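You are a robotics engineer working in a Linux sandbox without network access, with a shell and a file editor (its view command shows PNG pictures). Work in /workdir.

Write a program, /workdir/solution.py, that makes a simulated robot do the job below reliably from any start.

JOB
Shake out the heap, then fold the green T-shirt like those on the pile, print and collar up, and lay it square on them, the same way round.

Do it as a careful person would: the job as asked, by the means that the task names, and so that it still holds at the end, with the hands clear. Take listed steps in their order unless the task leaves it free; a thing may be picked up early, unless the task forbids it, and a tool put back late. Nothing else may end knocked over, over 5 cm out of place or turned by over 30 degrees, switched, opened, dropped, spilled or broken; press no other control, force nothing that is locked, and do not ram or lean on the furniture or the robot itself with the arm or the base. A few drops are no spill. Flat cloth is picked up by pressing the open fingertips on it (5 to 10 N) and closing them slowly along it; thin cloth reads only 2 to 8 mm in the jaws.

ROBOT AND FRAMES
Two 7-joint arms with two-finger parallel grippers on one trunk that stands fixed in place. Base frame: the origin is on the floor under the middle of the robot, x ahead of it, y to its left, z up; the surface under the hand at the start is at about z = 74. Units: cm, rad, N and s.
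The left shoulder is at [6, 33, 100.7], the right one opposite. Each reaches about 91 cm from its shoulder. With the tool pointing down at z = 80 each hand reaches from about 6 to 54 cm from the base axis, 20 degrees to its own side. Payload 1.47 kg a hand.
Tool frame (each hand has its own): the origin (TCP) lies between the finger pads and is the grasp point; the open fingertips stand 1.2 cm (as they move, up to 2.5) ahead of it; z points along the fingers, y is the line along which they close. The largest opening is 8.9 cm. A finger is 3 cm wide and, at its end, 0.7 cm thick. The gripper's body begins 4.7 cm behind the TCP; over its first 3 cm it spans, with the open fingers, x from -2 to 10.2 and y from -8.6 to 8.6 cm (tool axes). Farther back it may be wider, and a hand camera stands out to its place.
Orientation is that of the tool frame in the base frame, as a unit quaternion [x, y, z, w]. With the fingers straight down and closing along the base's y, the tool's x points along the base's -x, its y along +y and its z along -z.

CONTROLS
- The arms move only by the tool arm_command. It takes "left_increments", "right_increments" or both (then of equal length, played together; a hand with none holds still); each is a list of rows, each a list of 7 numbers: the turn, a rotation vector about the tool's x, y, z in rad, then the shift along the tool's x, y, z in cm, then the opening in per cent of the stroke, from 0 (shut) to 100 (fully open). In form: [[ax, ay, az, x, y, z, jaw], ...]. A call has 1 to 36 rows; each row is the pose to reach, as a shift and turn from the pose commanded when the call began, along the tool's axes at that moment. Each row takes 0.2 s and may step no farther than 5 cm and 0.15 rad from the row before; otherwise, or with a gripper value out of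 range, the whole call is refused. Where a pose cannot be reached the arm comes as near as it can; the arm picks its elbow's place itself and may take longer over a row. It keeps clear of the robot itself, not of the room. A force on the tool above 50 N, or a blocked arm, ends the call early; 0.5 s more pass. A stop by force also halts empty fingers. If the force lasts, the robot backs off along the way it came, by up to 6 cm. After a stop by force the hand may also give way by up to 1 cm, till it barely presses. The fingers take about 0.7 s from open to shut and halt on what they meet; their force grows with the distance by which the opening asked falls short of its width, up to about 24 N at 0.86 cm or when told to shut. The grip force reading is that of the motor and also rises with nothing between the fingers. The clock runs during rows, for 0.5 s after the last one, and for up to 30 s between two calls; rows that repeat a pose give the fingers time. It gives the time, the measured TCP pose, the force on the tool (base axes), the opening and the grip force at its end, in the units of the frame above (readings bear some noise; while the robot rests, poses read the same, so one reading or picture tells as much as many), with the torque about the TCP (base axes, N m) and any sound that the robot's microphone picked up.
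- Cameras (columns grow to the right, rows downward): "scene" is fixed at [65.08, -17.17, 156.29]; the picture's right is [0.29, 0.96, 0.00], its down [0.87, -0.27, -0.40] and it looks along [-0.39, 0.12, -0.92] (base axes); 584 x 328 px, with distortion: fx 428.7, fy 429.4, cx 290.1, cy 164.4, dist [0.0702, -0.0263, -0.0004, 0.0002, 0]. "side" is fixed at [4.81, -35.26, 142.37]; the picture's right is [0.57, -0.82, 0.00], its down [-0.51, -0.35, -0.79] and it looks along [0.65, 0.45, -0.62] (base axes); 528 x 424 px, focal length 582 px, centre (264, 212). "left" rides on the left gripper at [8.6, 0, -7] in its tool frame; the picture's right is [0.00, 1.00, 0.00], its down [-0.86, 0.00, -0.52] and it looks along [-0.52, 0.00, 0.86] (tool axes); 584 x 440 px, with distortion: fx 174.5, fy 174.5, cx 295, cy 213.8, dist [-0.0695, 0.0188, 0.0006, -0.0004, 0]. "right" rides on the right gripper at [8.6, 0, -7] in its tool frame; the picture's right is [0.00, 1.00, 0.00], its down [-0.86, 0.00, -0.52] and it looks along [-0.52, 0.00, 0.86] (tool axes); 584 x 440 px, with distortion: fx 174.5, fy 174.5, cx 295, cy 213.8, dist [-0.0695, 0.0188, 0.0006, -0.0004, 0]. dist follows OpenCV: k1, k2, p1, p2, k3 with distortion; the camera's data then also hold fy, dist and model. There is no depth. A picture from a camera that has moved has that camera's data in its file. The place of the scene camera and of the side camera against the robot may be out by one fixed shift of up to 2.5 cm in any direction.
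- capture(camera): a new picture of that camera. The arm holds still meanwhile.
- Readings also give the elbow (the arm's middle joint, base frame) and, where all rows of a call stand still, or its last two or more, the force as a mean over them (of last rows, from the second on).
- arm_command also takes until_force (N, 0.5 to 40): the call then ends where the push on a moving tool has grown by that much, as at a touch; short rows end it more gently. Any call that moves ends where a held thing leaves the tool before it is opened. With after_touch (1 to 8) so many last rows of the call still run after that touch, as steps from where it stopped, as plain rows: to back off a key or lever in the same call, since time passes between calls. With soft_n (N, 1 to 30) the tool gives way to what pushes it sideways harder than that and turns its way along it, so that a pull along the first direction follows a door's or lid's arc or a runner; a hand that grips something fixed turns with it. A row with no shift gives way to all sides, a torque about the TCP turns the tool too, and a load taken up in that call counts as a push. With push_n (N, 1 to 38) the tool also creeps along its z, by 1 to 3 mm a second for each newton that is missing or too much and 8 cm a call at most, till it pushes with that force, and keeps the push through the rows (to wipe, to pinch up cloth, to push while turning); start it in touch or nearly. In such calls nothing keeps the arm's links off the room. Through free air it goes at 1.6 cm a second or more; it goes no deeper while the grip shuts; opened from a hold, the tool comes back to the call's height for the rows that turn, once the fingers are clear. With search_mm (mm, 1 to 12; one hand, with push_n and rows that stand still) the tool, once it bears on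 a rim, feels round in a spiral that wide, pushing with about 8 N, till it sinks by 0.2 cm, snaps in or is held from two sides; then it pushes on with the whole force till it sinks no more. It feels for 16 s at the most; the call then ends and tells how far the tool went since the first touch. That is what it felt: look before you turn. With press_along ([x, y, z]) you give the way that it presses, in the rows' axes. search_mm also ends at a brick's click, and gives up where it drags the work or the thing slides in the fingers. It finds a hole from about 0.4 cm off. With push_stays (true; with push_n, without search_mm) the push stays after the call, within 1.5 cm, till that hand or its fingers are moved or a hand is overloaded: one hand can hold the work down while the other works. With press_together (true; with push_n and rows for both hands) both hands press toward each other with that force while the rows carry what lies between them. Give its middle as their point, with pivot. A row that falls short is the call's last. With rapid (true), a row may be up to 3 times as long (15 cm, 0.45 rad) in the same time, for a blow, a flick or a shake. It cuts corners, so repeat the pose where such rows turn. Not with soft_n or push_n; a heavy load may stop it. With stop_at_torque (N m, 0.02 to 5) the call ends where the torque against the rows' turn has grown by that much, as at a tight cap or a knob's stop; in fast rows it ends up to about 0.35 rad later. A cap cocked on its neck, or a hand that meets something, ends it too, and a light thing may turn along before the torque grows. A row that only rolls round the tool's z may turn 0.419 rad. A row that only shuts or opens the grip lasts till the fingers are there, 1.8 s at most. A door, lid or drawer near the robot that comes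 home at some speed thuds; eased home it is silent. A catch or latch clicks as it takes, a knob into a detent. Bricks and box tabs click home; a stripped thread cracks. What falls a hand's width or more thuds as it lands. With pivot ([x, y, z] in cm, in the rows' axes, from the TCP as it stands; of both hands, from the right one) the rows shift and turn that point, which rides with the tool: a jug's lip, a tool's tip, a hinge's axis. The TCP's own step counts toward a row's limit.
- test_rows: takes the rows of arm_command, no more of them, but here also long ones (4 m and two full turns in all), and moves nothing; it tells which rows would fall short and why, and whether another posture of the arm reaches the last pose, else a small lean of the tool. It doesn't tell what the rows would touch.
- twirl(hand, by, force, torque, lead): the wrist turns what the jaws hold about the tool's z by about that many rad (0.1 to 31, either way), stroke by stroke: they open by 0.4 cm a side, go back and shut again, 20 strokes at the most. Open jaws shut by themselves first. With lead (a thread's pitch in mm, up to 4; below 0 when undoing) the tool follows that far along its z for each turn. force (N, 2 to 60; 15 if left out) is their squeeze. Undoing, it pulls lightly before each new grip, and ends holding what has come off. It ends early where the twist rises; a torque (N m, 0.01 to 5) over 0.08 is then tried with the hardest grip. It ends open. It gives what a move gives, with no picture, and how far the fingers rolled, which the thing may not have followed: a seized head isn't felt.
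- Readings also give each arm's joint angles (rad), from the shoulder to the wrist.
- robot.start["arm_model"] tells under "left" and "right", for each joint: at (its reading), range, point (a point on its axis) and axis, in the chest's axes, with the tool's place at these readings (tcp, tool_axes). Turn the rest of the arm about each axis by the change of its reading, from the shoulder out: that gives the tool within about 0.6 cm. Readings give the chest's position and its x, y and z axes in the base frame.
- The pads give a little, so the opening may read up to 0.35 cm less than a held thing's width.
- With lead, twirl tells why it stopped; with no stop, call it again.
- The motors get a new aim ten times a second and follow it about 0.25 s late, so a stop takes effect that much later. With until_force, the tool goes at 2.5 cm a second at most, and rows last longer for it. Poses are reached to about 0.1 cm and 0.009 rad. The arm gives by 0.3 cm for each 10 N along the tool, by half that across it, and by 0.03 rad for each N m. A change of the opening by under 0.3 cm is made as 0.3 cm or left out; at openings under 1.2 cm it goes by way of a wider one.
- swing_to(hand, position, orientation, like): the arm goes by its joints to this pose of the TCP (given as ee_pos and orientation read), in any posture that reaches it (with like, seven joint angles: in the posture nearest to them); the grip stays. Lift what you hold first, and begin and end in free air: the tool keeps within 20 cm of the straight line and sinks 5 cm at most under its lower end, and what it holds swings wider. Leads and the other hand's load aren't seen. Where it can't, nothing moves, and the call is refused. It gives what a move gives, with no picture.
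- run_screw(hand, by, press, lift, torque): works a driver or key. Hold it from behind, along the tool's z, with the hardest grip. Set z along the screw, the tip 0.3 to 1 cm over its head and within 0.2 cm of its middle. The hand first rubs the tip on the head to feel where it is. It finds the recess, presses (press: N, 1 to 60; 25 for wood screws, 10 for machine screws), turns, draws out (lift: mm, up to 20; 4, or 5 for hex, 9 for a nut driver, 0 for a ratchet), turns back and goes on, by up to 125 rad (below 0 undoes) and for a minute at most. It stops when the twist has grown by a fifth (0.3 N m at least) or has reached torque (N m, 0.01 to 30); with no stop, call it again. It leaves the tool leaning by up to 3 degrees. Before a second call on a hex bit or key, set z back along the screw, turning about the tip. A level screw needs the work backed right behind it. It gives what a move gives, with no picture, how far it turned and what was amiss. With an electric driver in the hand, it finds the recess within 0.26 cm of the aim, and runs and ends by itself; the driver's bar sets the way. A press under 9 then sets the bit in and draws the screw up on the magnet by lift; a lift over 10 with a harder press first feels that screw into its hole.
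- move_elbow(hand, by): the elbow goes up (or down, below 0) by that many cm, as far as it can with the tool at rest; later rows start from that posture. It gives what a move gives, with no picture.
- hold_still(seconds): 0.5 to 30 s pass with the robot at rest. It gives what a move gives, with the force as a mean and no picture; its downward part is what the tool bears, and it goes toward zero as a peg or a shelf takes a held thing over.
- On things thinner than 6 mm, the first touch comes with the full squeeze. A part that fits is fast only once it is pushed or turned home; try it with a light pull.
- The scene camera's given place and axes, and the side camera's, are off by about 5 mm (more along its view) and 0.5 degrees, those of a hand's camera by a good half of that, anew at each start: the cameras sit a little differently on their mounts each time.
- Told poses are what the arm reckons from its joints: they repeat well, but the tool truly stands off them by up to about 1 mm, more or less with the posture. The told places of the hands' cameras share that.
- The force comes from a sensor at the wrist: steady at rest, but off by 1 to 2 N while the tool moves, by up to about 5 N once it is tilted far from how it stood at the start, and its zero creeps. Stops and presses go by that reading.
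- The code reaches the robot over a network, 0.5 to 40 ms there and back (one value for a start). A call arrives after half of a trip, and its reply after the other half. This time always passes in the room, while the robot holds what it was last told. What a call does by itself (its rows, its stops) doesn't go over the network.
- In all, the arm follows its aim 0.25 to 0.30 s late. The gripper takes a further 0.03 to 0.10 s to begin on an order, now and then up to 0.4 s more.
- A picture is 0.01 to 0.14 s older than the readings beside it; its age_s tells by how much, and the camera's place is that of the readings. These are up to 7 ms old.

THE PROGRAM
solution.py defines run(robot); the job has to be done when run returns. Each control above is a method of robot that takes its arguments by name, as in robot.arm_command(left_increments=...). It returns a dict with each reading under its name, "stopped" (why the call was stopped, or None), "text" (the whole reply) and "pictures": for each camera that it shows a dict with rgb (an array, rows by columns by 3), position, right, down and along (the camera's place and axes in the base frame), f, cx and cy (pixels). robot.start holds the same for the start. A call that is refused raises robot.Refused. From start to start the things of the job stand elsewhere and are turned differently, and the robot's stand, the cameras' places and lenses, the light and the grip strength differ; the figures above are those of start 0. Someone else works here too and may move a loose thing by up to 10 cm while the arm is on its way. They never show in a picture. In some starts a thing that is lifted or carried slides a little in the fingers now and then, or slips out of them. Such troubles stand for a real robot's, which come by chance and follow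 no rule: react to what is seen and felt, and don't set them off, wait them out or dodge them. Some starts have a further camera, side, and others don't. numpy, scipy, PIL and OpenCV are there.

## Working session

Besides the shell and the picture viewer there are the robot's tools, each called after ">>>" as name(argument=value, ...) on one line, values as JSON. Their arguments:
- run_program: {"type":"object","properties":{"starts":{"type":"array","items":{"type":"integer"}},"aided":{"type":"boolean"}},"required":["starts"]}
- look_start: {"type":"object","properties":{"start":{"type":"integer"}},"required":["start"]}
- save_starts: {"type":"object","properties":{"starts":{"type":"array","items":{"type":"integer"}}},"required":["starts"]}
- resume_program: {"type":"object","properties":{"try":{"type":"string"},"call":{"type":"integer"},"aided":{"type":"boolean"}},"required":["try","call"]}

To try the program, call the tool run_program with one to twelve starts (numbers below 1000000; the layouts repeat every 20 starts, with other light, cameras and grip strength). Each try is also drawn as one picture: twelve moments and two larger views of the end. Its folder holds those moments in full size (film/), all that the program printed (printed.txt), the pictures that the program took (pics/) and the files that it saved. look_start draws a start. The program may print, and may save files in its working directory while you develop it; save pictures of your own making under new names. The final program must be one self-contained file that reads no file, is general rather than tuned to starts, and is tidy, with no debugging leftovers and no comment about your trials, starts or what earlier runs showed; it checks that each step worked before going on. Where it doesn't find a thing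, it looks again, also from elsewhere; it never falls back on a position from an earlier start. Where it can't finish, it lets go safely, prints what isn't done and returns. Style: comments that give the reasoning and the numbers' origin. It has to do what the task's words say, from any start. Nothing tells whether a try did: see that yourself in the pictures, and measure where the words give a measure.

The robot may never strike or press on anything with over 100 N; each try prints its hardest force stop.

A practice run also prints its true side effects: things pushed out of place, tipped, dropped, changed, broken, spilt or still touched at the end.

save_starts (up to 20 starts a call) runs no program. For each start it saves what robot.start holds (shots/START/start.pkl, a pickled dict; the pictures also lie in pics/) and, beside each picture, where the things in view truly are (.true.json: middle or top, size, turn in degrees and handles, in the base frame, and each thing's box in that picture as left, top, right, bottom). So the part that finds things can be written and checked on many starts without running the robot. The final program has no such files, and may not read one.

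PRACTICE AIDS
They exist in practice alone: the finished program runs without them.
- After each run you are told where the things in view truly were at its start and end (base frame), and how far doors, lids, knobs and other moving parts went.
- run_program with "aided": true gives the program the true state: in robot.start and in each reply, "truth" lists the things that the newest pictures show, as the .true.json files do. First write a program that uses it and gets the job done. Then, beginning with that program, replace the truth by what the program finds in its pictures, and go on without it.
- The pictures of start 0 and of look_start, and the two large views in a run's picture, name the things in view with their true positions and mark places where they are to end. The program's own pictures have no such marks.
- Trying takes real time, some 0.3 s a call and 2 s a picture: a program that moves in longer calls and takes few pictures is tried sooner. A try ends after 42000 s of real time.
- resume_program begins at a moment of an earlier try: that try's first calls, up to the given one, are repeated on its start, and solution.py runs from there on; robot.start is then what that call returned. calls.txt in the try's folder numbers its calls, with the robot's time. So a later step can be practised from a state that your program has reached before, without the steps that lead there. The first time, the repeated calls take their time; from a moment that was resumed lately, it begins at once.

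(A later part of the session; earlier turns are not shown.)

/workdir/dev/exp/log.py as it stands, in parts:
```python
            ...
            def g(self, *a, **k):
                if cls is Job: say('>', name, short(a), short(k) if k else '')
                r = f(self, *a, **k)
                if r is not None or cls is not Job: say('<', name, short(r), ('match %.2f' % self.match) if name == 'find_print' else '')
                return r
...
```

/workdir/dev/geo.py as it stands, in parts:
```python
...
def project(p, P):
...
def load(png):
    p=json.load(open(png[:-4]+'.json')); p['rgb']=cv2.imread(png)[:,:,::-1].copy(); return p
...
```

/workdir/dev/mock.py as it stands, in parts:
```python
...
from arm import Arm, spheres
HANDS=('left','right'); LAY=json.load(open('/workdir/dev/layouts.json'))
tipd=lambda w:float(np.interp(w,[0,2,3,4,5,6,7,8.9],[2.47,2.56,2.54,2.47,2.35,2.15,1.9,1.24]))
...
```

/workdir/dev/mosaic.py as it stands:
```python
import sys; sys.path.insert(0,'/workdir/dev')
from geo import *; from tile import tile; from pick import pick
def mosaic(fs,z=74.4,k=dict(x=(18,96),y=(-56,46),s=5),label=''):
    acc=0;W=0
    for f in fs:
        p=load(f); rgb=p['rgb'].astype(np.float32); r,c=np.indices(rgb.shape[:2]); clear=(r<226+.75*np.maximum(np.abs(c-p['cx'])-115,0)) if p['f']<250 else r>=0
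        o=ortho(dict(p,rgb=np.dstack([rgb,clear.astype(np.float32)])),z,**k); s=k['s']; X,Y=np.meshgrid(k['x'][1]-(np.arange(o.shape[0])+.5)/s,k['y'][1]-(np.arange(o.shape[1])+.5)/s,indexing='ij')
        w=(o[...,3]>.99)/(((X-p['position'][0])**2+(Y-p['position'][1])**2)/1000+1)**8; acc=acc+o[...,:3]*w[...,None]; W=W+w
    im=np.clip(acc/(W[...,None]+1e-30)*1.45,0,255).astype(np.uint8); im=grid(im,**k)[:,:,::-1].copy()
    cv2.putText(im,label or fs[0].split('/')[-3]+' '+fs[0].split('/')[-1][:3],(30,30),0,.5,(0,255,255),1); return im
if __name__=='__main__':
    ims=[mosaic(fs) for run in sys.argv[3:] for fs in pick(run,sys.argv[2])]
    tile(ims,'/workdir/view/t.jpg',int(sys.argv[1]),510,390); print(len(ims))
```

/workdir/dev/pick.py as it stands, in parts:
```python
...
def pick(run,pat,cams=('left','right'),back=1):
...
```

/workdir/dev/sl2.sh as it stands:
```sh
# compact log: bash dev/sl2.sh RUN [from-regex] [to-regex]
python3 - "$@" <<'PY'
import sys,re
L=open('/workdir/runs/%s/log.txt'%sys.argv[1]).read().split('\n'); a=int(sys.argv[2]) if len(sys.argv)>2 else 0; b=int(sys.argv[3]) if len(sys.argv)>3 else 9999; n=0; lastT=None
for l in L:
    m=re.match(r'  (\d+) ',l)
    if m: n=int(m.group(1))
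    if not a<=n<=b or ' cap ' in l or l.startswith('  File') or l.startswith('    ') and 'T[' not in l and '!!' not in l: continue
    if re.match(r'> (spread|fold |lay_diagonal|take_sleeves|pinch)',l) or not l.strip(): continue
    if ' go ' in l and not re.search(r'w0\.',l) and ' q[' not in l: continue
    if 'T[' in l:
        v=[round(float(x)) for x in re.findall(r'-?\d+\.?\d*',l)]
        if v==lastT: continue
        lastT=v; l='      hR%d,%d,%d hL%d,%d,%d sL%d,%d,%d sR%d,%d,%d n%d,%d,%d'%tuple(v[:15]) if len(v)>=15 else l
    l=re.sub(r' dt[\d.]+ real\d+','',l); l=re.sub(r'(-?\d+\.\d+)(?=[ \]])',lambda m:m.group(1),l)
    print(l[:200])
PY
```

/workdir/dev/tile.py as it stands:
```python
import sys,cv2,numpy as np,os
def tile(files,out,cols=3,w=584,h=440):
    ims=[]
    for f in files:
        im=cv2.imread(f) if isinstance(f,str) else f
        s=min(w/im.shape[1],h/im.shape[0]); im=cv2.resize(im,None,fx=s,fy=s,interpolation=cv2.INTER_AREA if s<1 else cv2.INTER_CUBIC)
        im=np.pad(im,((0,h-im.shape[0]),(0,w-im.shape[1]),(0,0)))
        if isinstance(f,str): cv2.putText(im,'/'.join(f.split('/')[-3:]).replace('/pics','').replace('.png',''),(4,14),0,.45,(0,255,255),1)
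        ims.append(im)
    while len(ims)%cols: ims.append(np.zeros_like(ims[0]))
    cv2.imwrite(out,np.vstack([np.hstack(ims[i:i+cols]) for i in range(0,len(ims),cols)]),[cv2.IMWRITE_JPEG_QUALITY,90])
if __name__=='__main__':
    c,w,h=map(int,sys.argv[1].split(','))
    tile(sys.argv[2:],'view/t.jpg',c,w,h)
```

View /workdir/view/t.jpg

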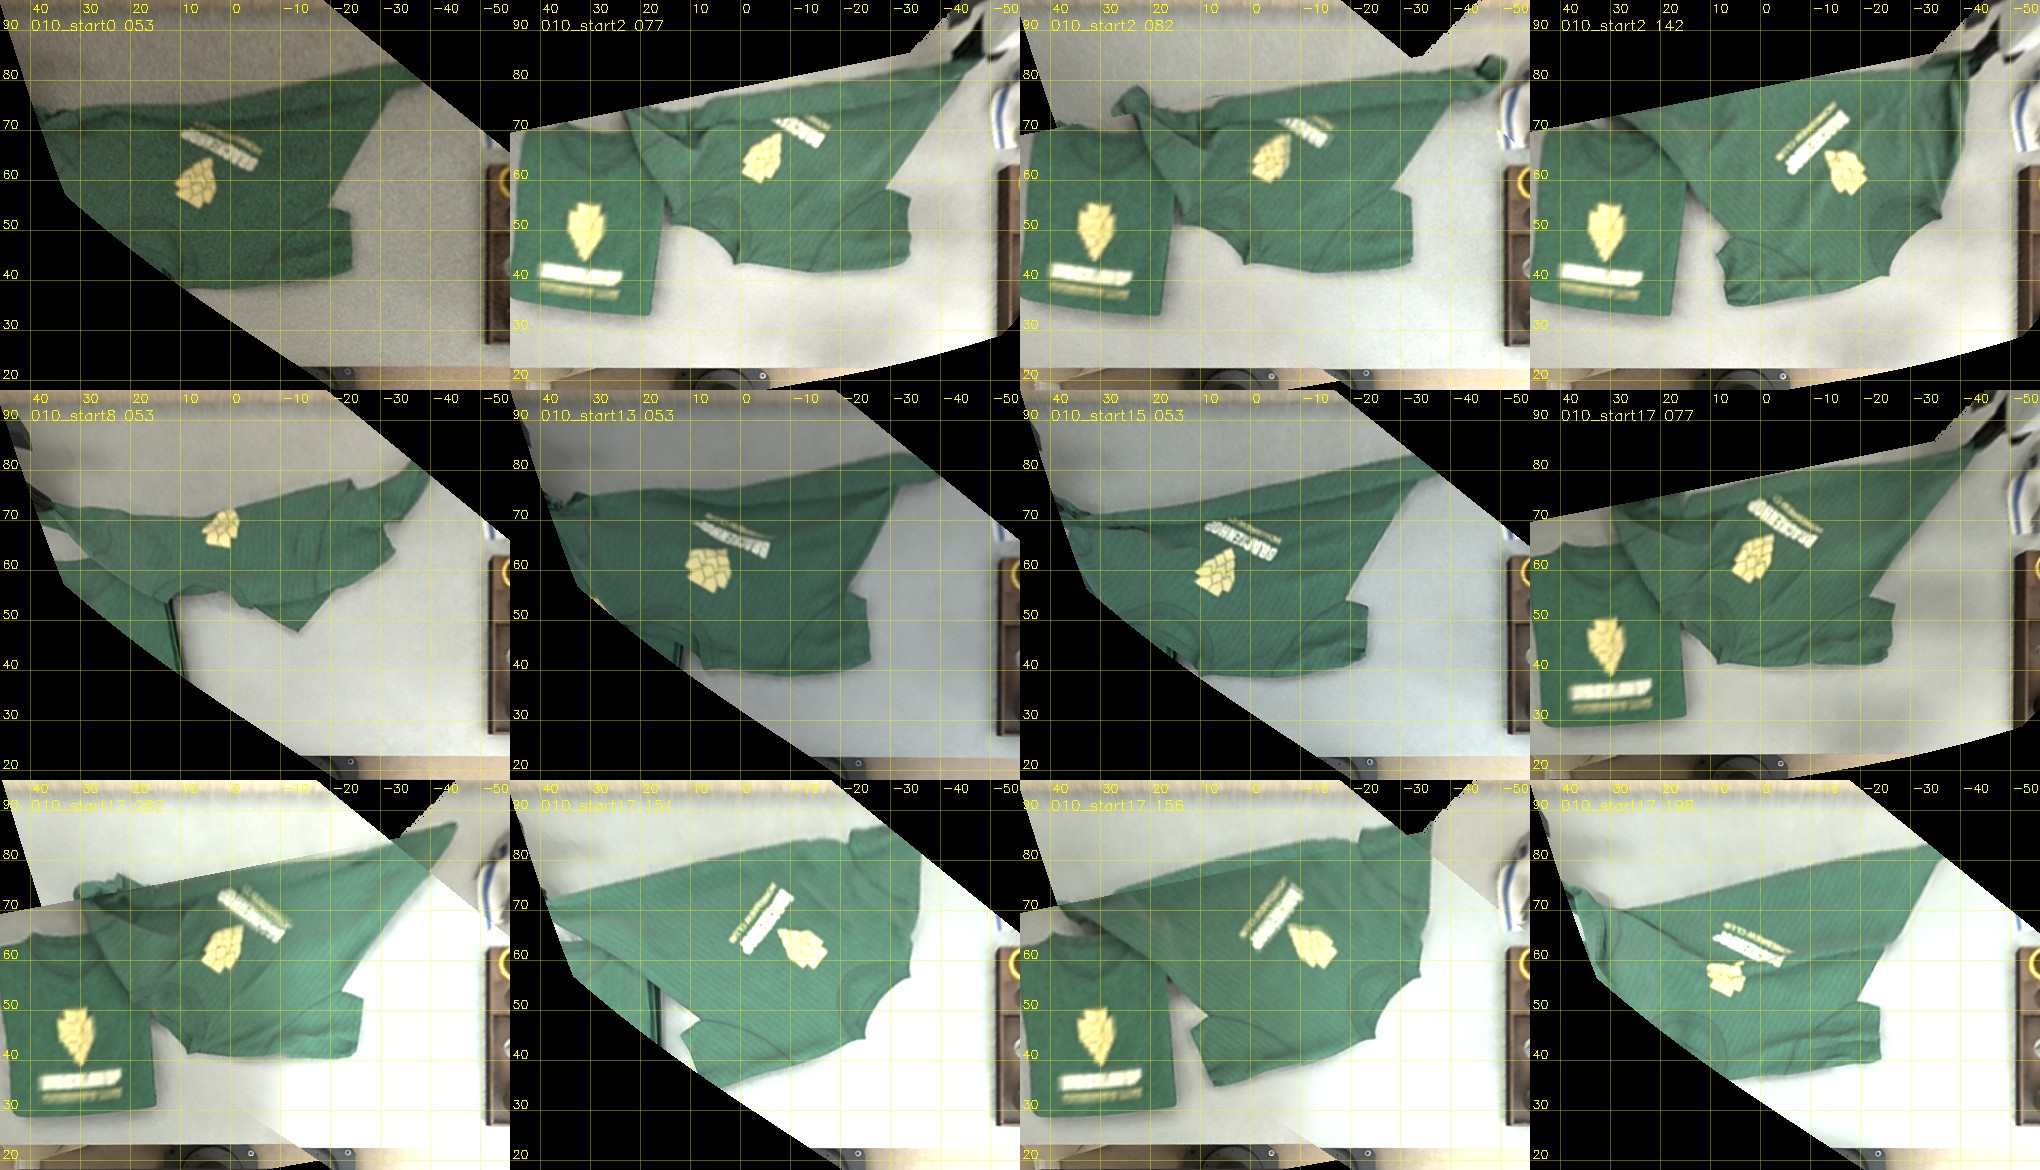

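```bash
cd /workdir; cat > /tmp/v.py <<'EOF'
import sys; sys.path.insert(0,'/workdir/dev')
from mosaic import *
ims=[]
for pat,i in (('> pinch \[Plan {left.*right',0),('> pinch \[Plan {left.*right',1),('< edge',2)):
    for n in (0,2,13,15,17):
        P=pick('010_start%d'%n,pat if i<2 else 'edge'); ims.append(mosaic(P[i] if i<2 else P[-1]))
tile(ims,'/workdir/view/t.jpg',5,459,351)
EOF
python3 /tmp/v.py 2>&1 | tail -3
```

```text
  for pat,i in (('> pinch \[Plan {left.*right',0),('> pinch \[Plan {left.*right',1),('< edge',2)):
/tmp/v.py:4: SyntaxWarning: invalid escape sequence '\['
  for pat,i in (('> pinch \[Plan {left.*right',0),('> pinch \[Plan {left.*right',1),('< edge',2)):
```

View /workdir/view/t.jpg

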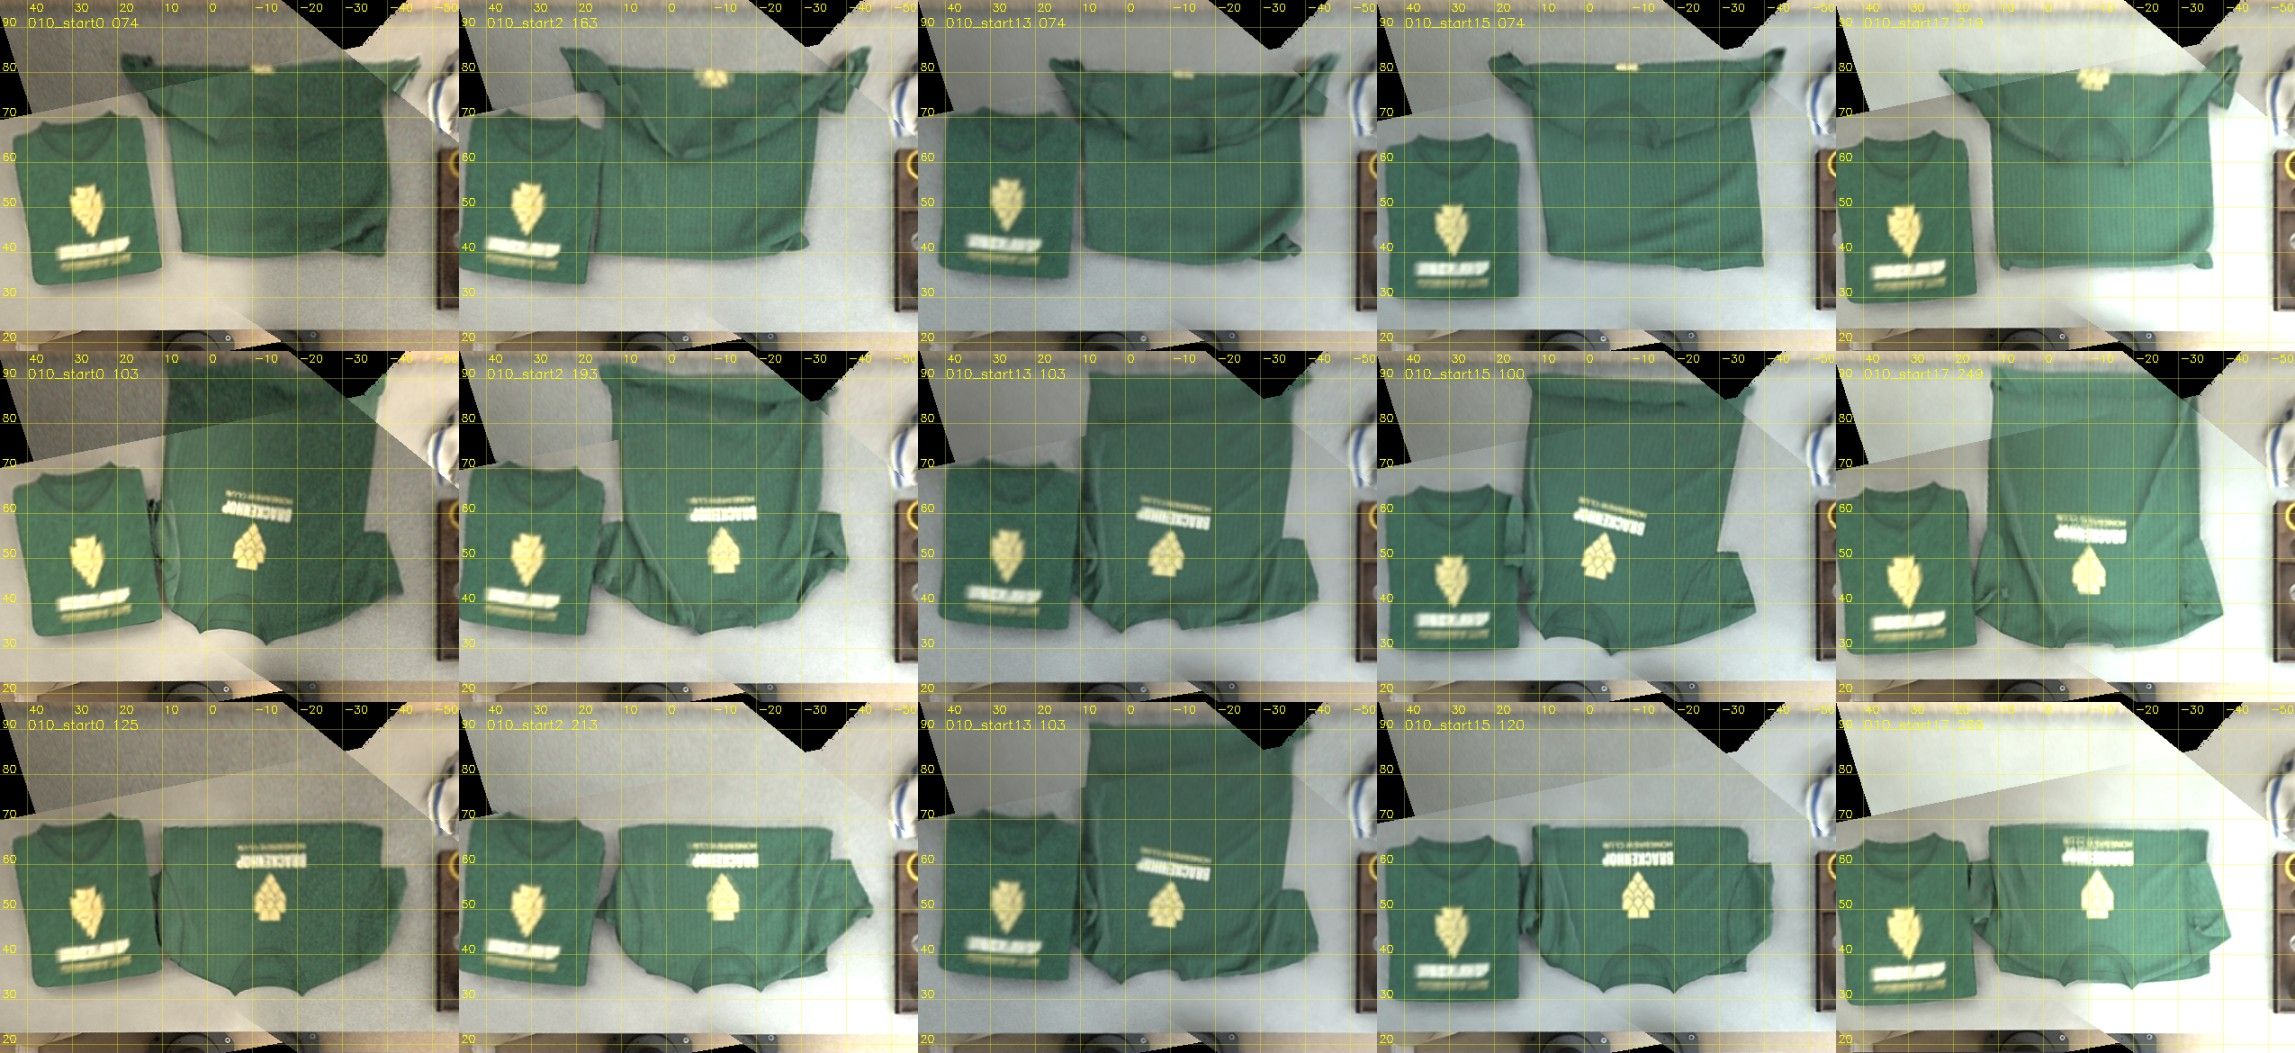

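```bash
cd /workdir; bash dev/sl2.sh 010_start15 60; bash dev/sl2.sh 010_start2 195;  bash dev/sl2.sh 010_start17 250
```

```text
  62 go 12 t51.0 l[36.0 16.4 129.9] F[0 -1 -1] w0.45 r[36.3 -39.4 129.9] F[0 1 -1] w0.38
      hR38,-39,79 hL36,7,76 sL36,14,129 sR36,-38,128 n34,-8,109
  65 go 9 t53.5 l[79.8 16.6 80.2] F[0 0 2] w0.45 r[80.1 -39.6 80.4] F[0 0 2] w0.38
      hR37,-38,74 hL44,4,74 sL80,14,79 sR80,-38,78 n65,-8,75
      hR37,-38,74 hL44,4,74 sL83,19,74 sR79,-40,76 n65,-8,75
> take_hem [] 
< find_print F(64.5 28.5 1.2) match 0.92
< farthest [36.2 -28.1] 
< farthest [39.9 7.4] 
< farthest [37.2 -39.4] 
< shift_in [0.00 0.50] 
< shift_in [-0.50 0.00] 
  77 go 3 t61.6 l[41.6 6.1 77.2] F[0 0 0] w5.00 r[38.6 -37.8 77.1] F[0 0 0] w5.04 q[-1.19 -0.05 1.06 2.8 0.11 0.41 -1.7]
  78 go 7 push t64.1 l[41.7 5.8 76.9] F[0 -1 10] w0.77 r[38.7 -37.8 76.7] F[0 1 6] w0.53 q[-1.20 -0.01 1.06 2.8 0.03 0.38 -1.7]
      hR39,-38,74 hL42,4,74 sL83,18,74 sR77,-40,76 n64,-8,75
< pinch {left:[41.5 6.1] right:[38.5 -37.8]} 
< take_hem 44.0 
> shake_and_spread [44.0] 
  81 go 9 t67.6 l[44.2 9.6 143.4] F[0 0 -1] w0.73 r[44.2 -35.0 143.6] F[0 1 0] w0.49
      hR45,-36,142 hL46,7,140 sL48,12,96 sR43,-30,89 n46,-1,83
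  84 go 10 t71.4 l[44.1 9.9 148.0] F[0 0 0] w0.66 r[44.0 -35.1 148.0] F[0 1 0] w0.45
      hR45,-36,146 hL46,7,145 sL52,11,101 sR45,-31,93 n47,0,88
  87 go 10 t74.8 l[19.9 9.9 142.0] F[0 0 0] w0.66 r[19.9 -35.1 142.2] F[0 1 0] w0.45
      hR20,-36,140 hL20,7,138 sL20,15,94 sR20,-32,87 n20,-1,81
  90 go 13 t79.0 l[86.1 9.7 78.1] F[0 0 0] w0.66 r[85.8 -35.0 77.8] F[0 1 0] w0.45
      hR87,-36,76 hL88,8,75 sL46,15,80 sR37,-36,76 n32,1,74
      hR86,-36,75 hL87,8,75 sL46,15,80 sR37,-36,76 n32,1,74
> take_middle [] 
< find_print F(64.5 28.5 1.2) match 0.92
< find_print F(30.4 1.2 166.3) match 0.95
< edge 20.9 
< edge 24.2 
  99 go 4 t88.1 l[69.6 10.3 85.9] F[0 0 0] w5.04 r[60.0 -28.9 85.6] F[0 0 0] w5.04 q[-2.1 -0.69 2.0 1.9 0.71 1.06 -1.7]
< shift_in [-0.50 1.00] 
< shift_in [-0.25 0.00] 
  102 go 3 t90.3 l[69.3 11.9 77.0] F[0 0 1] w5.04 r[59.9 -28.7 77.2] F[0 0 0] w5.04 q[-2.2 -0.82 2.2 1.9 0.86 0.93 -1.8]
  103 go 7 push t92.5 l[69.4 11.8 76.8] F[0 0 7] w0.49 r[60.1 -28.8 76.8] F[0 1 8] w0.49 q[-2.2 -0.83 2.2 1.9 0.88 0.91 -1.8]
      hR83,-37,74 hL85,8,75 sL49,15,80 sR40,-36,76 n34,0,74
< pinch {left:[69.3 11.8] right:[59.9 -28.7]} 
< take_middle 41.6 
> fold_hem_under [41.6] 
  106 go 13 t95.7 l[24.2 8.8 115.8] F[0 0 0] w0.49 r[24.1 -33.8 115.9] F[0 0 0] w0.38
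      hR29,-36,83 hL33,10,84 sL23,12,91 sR28,-36,92 n29,-12,81
  109 go 11 t98.7 l[66.0 8.8 77.5] F[0 0 2] w0.49 r[66.0 -34.1 77.6] F[0 0 1] w0.38 q[-2.4 -0.95 2.2 1.6 0.88 1.05 -2.1]
      hR36,-35,74 hL40,9,74 sL44,13,77 sR50,-39,74 n33,-12,74
  112 go 5 t101.1 l[66.9 8.9 89.5] F[0 0 0] w3.04 r[67.1 -34.2 89.3] F[0 0 0] w3.01 q[-2.4 -0.84 2.1 1.47 0.75 1.28 -2.0]
> take_side [] 
< find_print F(64.5 28.5 1.1) match 0.92
< find_print F(32.3 -12.5 -178.9) match 0.95
< edge 15.3 
< edge 15.6 
< edge 15.3 
  118 go 9 t106.7 l[39.7 5.5 102.0] F[0 0 0] w8.89 r[65.3 -17.9 102.0] F[0 0 0] w8.89 q[-0.31 0.65 0.90 1.20 -0.50 1.5 -2.5]
< shift_in [0.25 1.00] 
< shift_in [0.50 0.00] 
  127 go 7 push t112.1 l[40.1 2.5 77.0] F[0 1 6] w0.38 r[66.0 2.2 76.9] F[0 0 6] w0.63
      hR37,-34,74 hL40,8,74 sL44,13,77 sR50,-38,74 n34,-11,74
< pinch {left:[39.9 2.6] right:[65.9 2.0]} 
< take_side [35.4 {left:7.6 right:33.3} F(32.3 -12.5 -178.9)] 
> lay_on_pile [35.4 {left:7.6 right:33.3} F(32.3 -12.5 -178.9)] 
  130 go 6 t114.0 l[39.7 -2.4 125.5] F[2 0 0] w0.35 r[65.5 -1.9 125.6] F[-3 0 0] w0.59 q[-0.07 0.48 0.94 0.97 -0.52 1.25 -2.3]
      hR43,3,86 hL40,-2,113 sL47,3,105 sR51,-5,76 n35,-3,110
  133 go 15 t117.7 l[57.8 12.4 131.7] F[-2 0 0] w0.32 r[31.8 10.5 131.0] F[1 0 -1] w0.38
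      hR33,11,81 hL39,8,99 sL53,10,110 sR49,12,82 n64,11,117
  136 go 9 t120.9 l[57.5 42.0 105.6] F[-1 0 0] w0.32 r[31.0 39.4 104.4] F[0 -1 0] w0.38
      hR29,16,78 hL37,30,80 sL51,37,84 sR46,20,79 n62,43,89
  139 go 10 t124.5 l[58.0 15.2 81.1] F[0 0 1] w0.32 r[31.7 14.7 81.2] F[0 1 4] w0.45
      hR29,16,78 hL36,29,79 sL53,32,80 sR46,20,79 n63,30,78
  142 go 5 t127.0 l[57.8 13.1 92.8] F[0 0 0] w2.48 r[31.6 12.7 92.8] F[0 0 0] w2.45 q[-0.16 0.01 1.17 2.3 0.62 0.47 0.63]
      hR29,16,78 hL36,29,79 sL53,32,80 sR46,20,78 n63,30,78
< find_print F(65.9 26.7 -2.3) match 0.87
RESULT [15.9 -0.77] -3.5
  195 go 7 push t144.0 l[66.8 8.3 76.7] F[1 0 8] w0.63 r[68.3 -33.2 76.8] F[-1 0 8] w0.53
      hR84,-36,75 hL84,11,74 sL46,15,77 sR50,-39,76 n37,-16,74
< pinch {left:[66.4 8.5] right:[68.1 -33.2]} 
< take_middle 41.7 
> fold_hem_under [41.7] 
  198 go 13 t147.2 l[24.0 8.6 115.6] F[0 0 -1] w0.49 r[24.1 -35.0 115.8] F[0 0 0] w0.49
      hR33,-36,83 hL33,5,84 sL25,12,91 sR24,-37,93 n29,-15,81
  201 go 11 t150.1 l[66.1 8.5 77.6] F[0 0 0] w0.49 r[65.9 -34.8 77.5] F[0 0 3] w0.49
      hR36,-36,74 hL41,4,74 sL49,14,76 sR49,-45,76 n34,-14,75
> take_side [] 
< find_print F(68.8 27.2 -6.5) match 0.93
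< find_print F(31.9 -13.2 -179.9) match 0.96
< edge 16.3 
< edge 15.7 
< edge 15.7 
< shift_in [-0.50 0.75] 
< shift_in [0.00 0.25] 
  215 go 7 push t164.6 l[41.2 1.18 77.1] F[0 0 7] w0.73 r[66.4 1.12 77.0] F[0 -1 8] w0.69
      hR38,-35,74 hL41,2,74 sL49,14,76 sR50,-44,76 n34,-13,75
< pinch {left:[41.0 1.46] right:[66.2 1.02]} 
< take_side [35.9 {left:9.6 right:34.3} F(31.9 -13.2 -179.9)] 
> lay_on_pile [35.9 {left:9.6 right:34.3} F(31.9 -13.2 -179.9)] 
  218 go 6 t166.7 l[41.4 -3.0 125.5] F[2 0 -2] w0.69 r[66.3 -3.0 125.7] F[-2 0 0] w0.59
      hR39,-4,85 hL39,-2,115 sL47,0,106 sR52,-8,76 n35,-6,109
  221 go 14 t170.1 l[58.3 12.2 131.5] F[-4 0 -1] w0.49 r[33.4 13.8 131.0] F[4 0 0] w0.43
      hR63,9,92 hL62,10,121 sL54,10,112 sR52,19,82 n66,11,116
  224 go 9 t172.7 l[61.9 42.0 105.3] F[-3 1 -1] w0.49 r[36.4 42.7 104.5] F[2 0 0] w0.43
      hR62,25,78 hL65,40,94 sL57,37,86 sR49,19,78 n68,45,88
  227 go 10 t175.3 l[58.9 14.8 81.2] F[-3 1 3] w0.49 r[33.7 18.0 81.1] F[1 1 4] w0.43
      hR62,25,79 hL63,24,78 sL58,30,79 sR50,18,78 n67,29,78
      hR62,25,79 hL63,24,78 sL58,30,79 sR50,19,78 n67,30,78
< find_print F(69.6 28.1 -4.3) match 0.90
RESULT [16.6 0.28] 2.2
  250 go 7 push t190.5 l[62.9 9.8 76.7] F[-2 0 8] w0.49 r[61.6 -32.7 76.8] F[1 0 7] w0.49
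      hR86,-37,76 hL85,10,76 sL44,10,76 sR40,-34,75 n31,-11,74
< pinch {left:[62.8 10.0] right:[61.4 -32.7]} 
< take_middle 42.7 
> fold_hem_under [42.7] 
  253 go 12 t193.5 l[24.0 9.8 115.5] F[-1 -1 0] w0.43 r[24.2 -34.5 115.8] F[0 1 -1] w0.43
      hR34,-36,83 hL34,9,83 sL24,14,92 sR24,-35,91 n28,-13,82
  256 go 11 t196.5 l[66.0 9.5 77.5] F[-1 0 1] w0.49 r[66.0 -34.4 77.5] F[0 0 1] w0.49
      hR36,-37,74 hL36,9,74 sL47,14,77 sR44,-36,76 n34,-12,74
> take_side [] 
< find_print F(64.1 31.1 5.1) match 0.94
< find_print F(32.8 -12.0 -180.3) match 0.96
< edge 15.3 
< edge 14.9 
< edge 14.4 
  265 go 9 t205.0 l[40.2 5.7 102.3] F[0 0 0] w8.87 q[-0.64 -0.38 1.14 2.0 0.35 1.32 0.58] r[66.0 -18.3 102.2] F[0 0 0] w8.87
  266 go 3 t207.0 l[40.5 1.8 85.7] F[-1 0 0] w6.00 q[-1.22 -0.38 1.9 2.2 0.48 0.87 0.58] r[66.1 1.7 85.8] F[0 0 0] w6.03
< shift_in [-0.25 0.00] 
< shift_in [-0.50 0.50] 
  269 go 3 t208.5 l[40.2 1.9 77.4] F[-1 0 0] w6.00 q[-1.42 -0.56 2.2 2.2 0.73 0.72 0.43] r[65.7 2.3 77.4] F[0 0 0] w6.03
  270 go 7 push t211.1 l[40.5 1.7 77.0] F[0 1 10] w0.64 q[-1.44 -0.58 2.2 2.2 0.75 0.71 0.42] r[65.9 2.4 77.0] F[-1 -1 9] w0.67
      hR38,-35,74 hL37,7,74 sL47,13,77 sR46,-34,76 n35,-11,74
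< pinch {left:[40.2 1.8] right:[65.7 2.2]} 
< take_side [34.9 {left:7.6 right:33.3} F(32.8 -12.0 -180.3)] 
> lay_on_pile [34.9 {left:7.6 right:33.3} F(32.8 -12.0 -180.3)] 
  273 go 6 t213.2 l[40.4 -2.1 125.4] F[5 0 -1] w0.61 q[-1.49 -0.36 1.8 0.98 0.42 1.9 0.76] r[66.2 -2.0 125.3] F[-6 -1 -1] w0.64
      hR40,-3,84 hL37,-2,116 sL49,1,106 sR52,-7,76 n36,-4,110
  276 go 15 t216.8 l[58.1 14.4 131.4] F[-4 0 -1] w0.52 q[-2.1 -0.25 2.2 0.96 0.29 1.6 -2.6] r[32.8 10.9 130.7] F[3 0 -1] w0.61
      hR62,9,91 hL63,14,123 sL52,12,111 sR52,15,82 n64,17,117
  279 go 9 t219.3 l[55.4 44.2 105.4] F[-3 0 0] w0.52 q[-2.3 -0.19 2.0 1.7 0.18 1.38 -2.8] r[29.7 39.8 104.8] F[2 0 -1] w0.55
      hR58,28,79 hL59,44,96 sL48,41,85 sR49,20,78 n60,46,91
  282 go 10 t221.9 l[58.1 17.8 81.5] F[-3 0 2] w0.52 q[-2.1 -0.68 2.3 1.8 0.29 0.97 -2.7] r[32.0 15.8 81.5] F[1 1 7] w0.61
      hR58,27,78 hL61,25,78 sL49,34,79 sR49,20,78 n62,32,78
  285 go 5 t224.3 l[58.2 16.9 93.1] F[-1 0 0] w2.52 q[-2.1 -0.53 2.3 1.6 0.16 1.25 -2.6] r[31.9 14.6 92.5] F[0 0 0] w2.52
      hR58,27,78 hL61,25,78 sL49,34,79 sR49,20,78 n62,32,78
  291 go 8 t229.0 l[38.0 7.9 119.9] F[-1 0 0] w8.87 q[-1.6 0.32 2.5 1.6 -0.30 1.7 -2.1] r[38.0 -31.9 120.0] F[0 0 0] w8.87
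  292 swing left [0.67 -0.25 0.04 1.7 -0.08 1.6 -2.3]
  293 swing right [0.25 -0.56 -0.13 1.9 -0.09 1.6 -2.4]
< find_print F(64.8 31.2 4.8) match 0.94
RESULT [16.6 0.19] -0.26
```

```bash
cd /workdir; cat > dev/endv.py <<'EOF'
"""end views in the pile's frame: python3 dev/endv.py RUN..."""
import sys,re,glob; sys.path.insert(0,'/workdir/dev')
from geo import *; from tile import tile
LAY=json.load(open('/workdir/dev/layouts.json'))
def view(f,pose,z,s=9):
    p=load(f); x,y,a=pose; e=np.array([np.cos(a),np.sin(a)]); n=np.array([-e[1],e[0]])
    U,V=np.meshgrid(25-np.arange(50*s)/s,21-np.arange(42*s)/s,indexing='ij'); P=np.dstack([[x,y]+U[...,None]*e+V[...,None]*n,np.full(U.shape,z)])
    uv=project(p,P).astype(np.float32); im=cv2.remap(p['rgb'],uv[...,0],uv[...,1],cv2.INTER_CUBIC).astype(float); im=(255*np.clip(im/np.percentile(im,90)*.9,0,1)**.75).astype(np.uint8)[:,:,::-1].copy()
    for (u0,u1,w),c in (((17.1,-18,13.9),(255,255,0)),((18.6+1.5,-18.6-1.5,14.3+1.5),(0,0,255))): cv2.rectangle(im,(int((21-w)*s),int((25-u0)*s)),(int((21+w)*s),int((25-u1)*s)),c,1)
    cv2.putText(im,f.split('/')[-3]+' '+f.split('/')[-1][:-4]+' z%.0f'%z,(4,14),0,.45,(0,0,255),1); return im
if __name__=='__main__':
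    ims=[]
    for run in sys.argv[1:]:
        n=int(run.split('start')[1])%20; x,y,yaw=LAY[str(n)]; pose=(x,y,np.radians(yaw+90)); g=lambda c:sorted(glob.glob('/workdir/runs/%s/pics/*_%s.png'%(run,c)))
        ims.append([view(g('left')[1],pose,77.1),view(g('left')[-2],pose,79.5)])
    tile([r[i] for i in range(2) for r in ims],'/workdir/view/t.jpg',len(ims),378,450)
EOF
python3 dev/endv.py 010_start{0,2,15,17}; python3 dev/tile.py 4,528,424 $(for n in 0 2 15 17; do ls runs/010_start$n/pics/*side.png 2>/dev/null| tail -7 | sed -n '2p;3p;4p;7p'; done); cp view/t.jpg view/u.jpg; python3 dev/endv.py 010_start{0,2,15,17}
```

```text
(no output)
```

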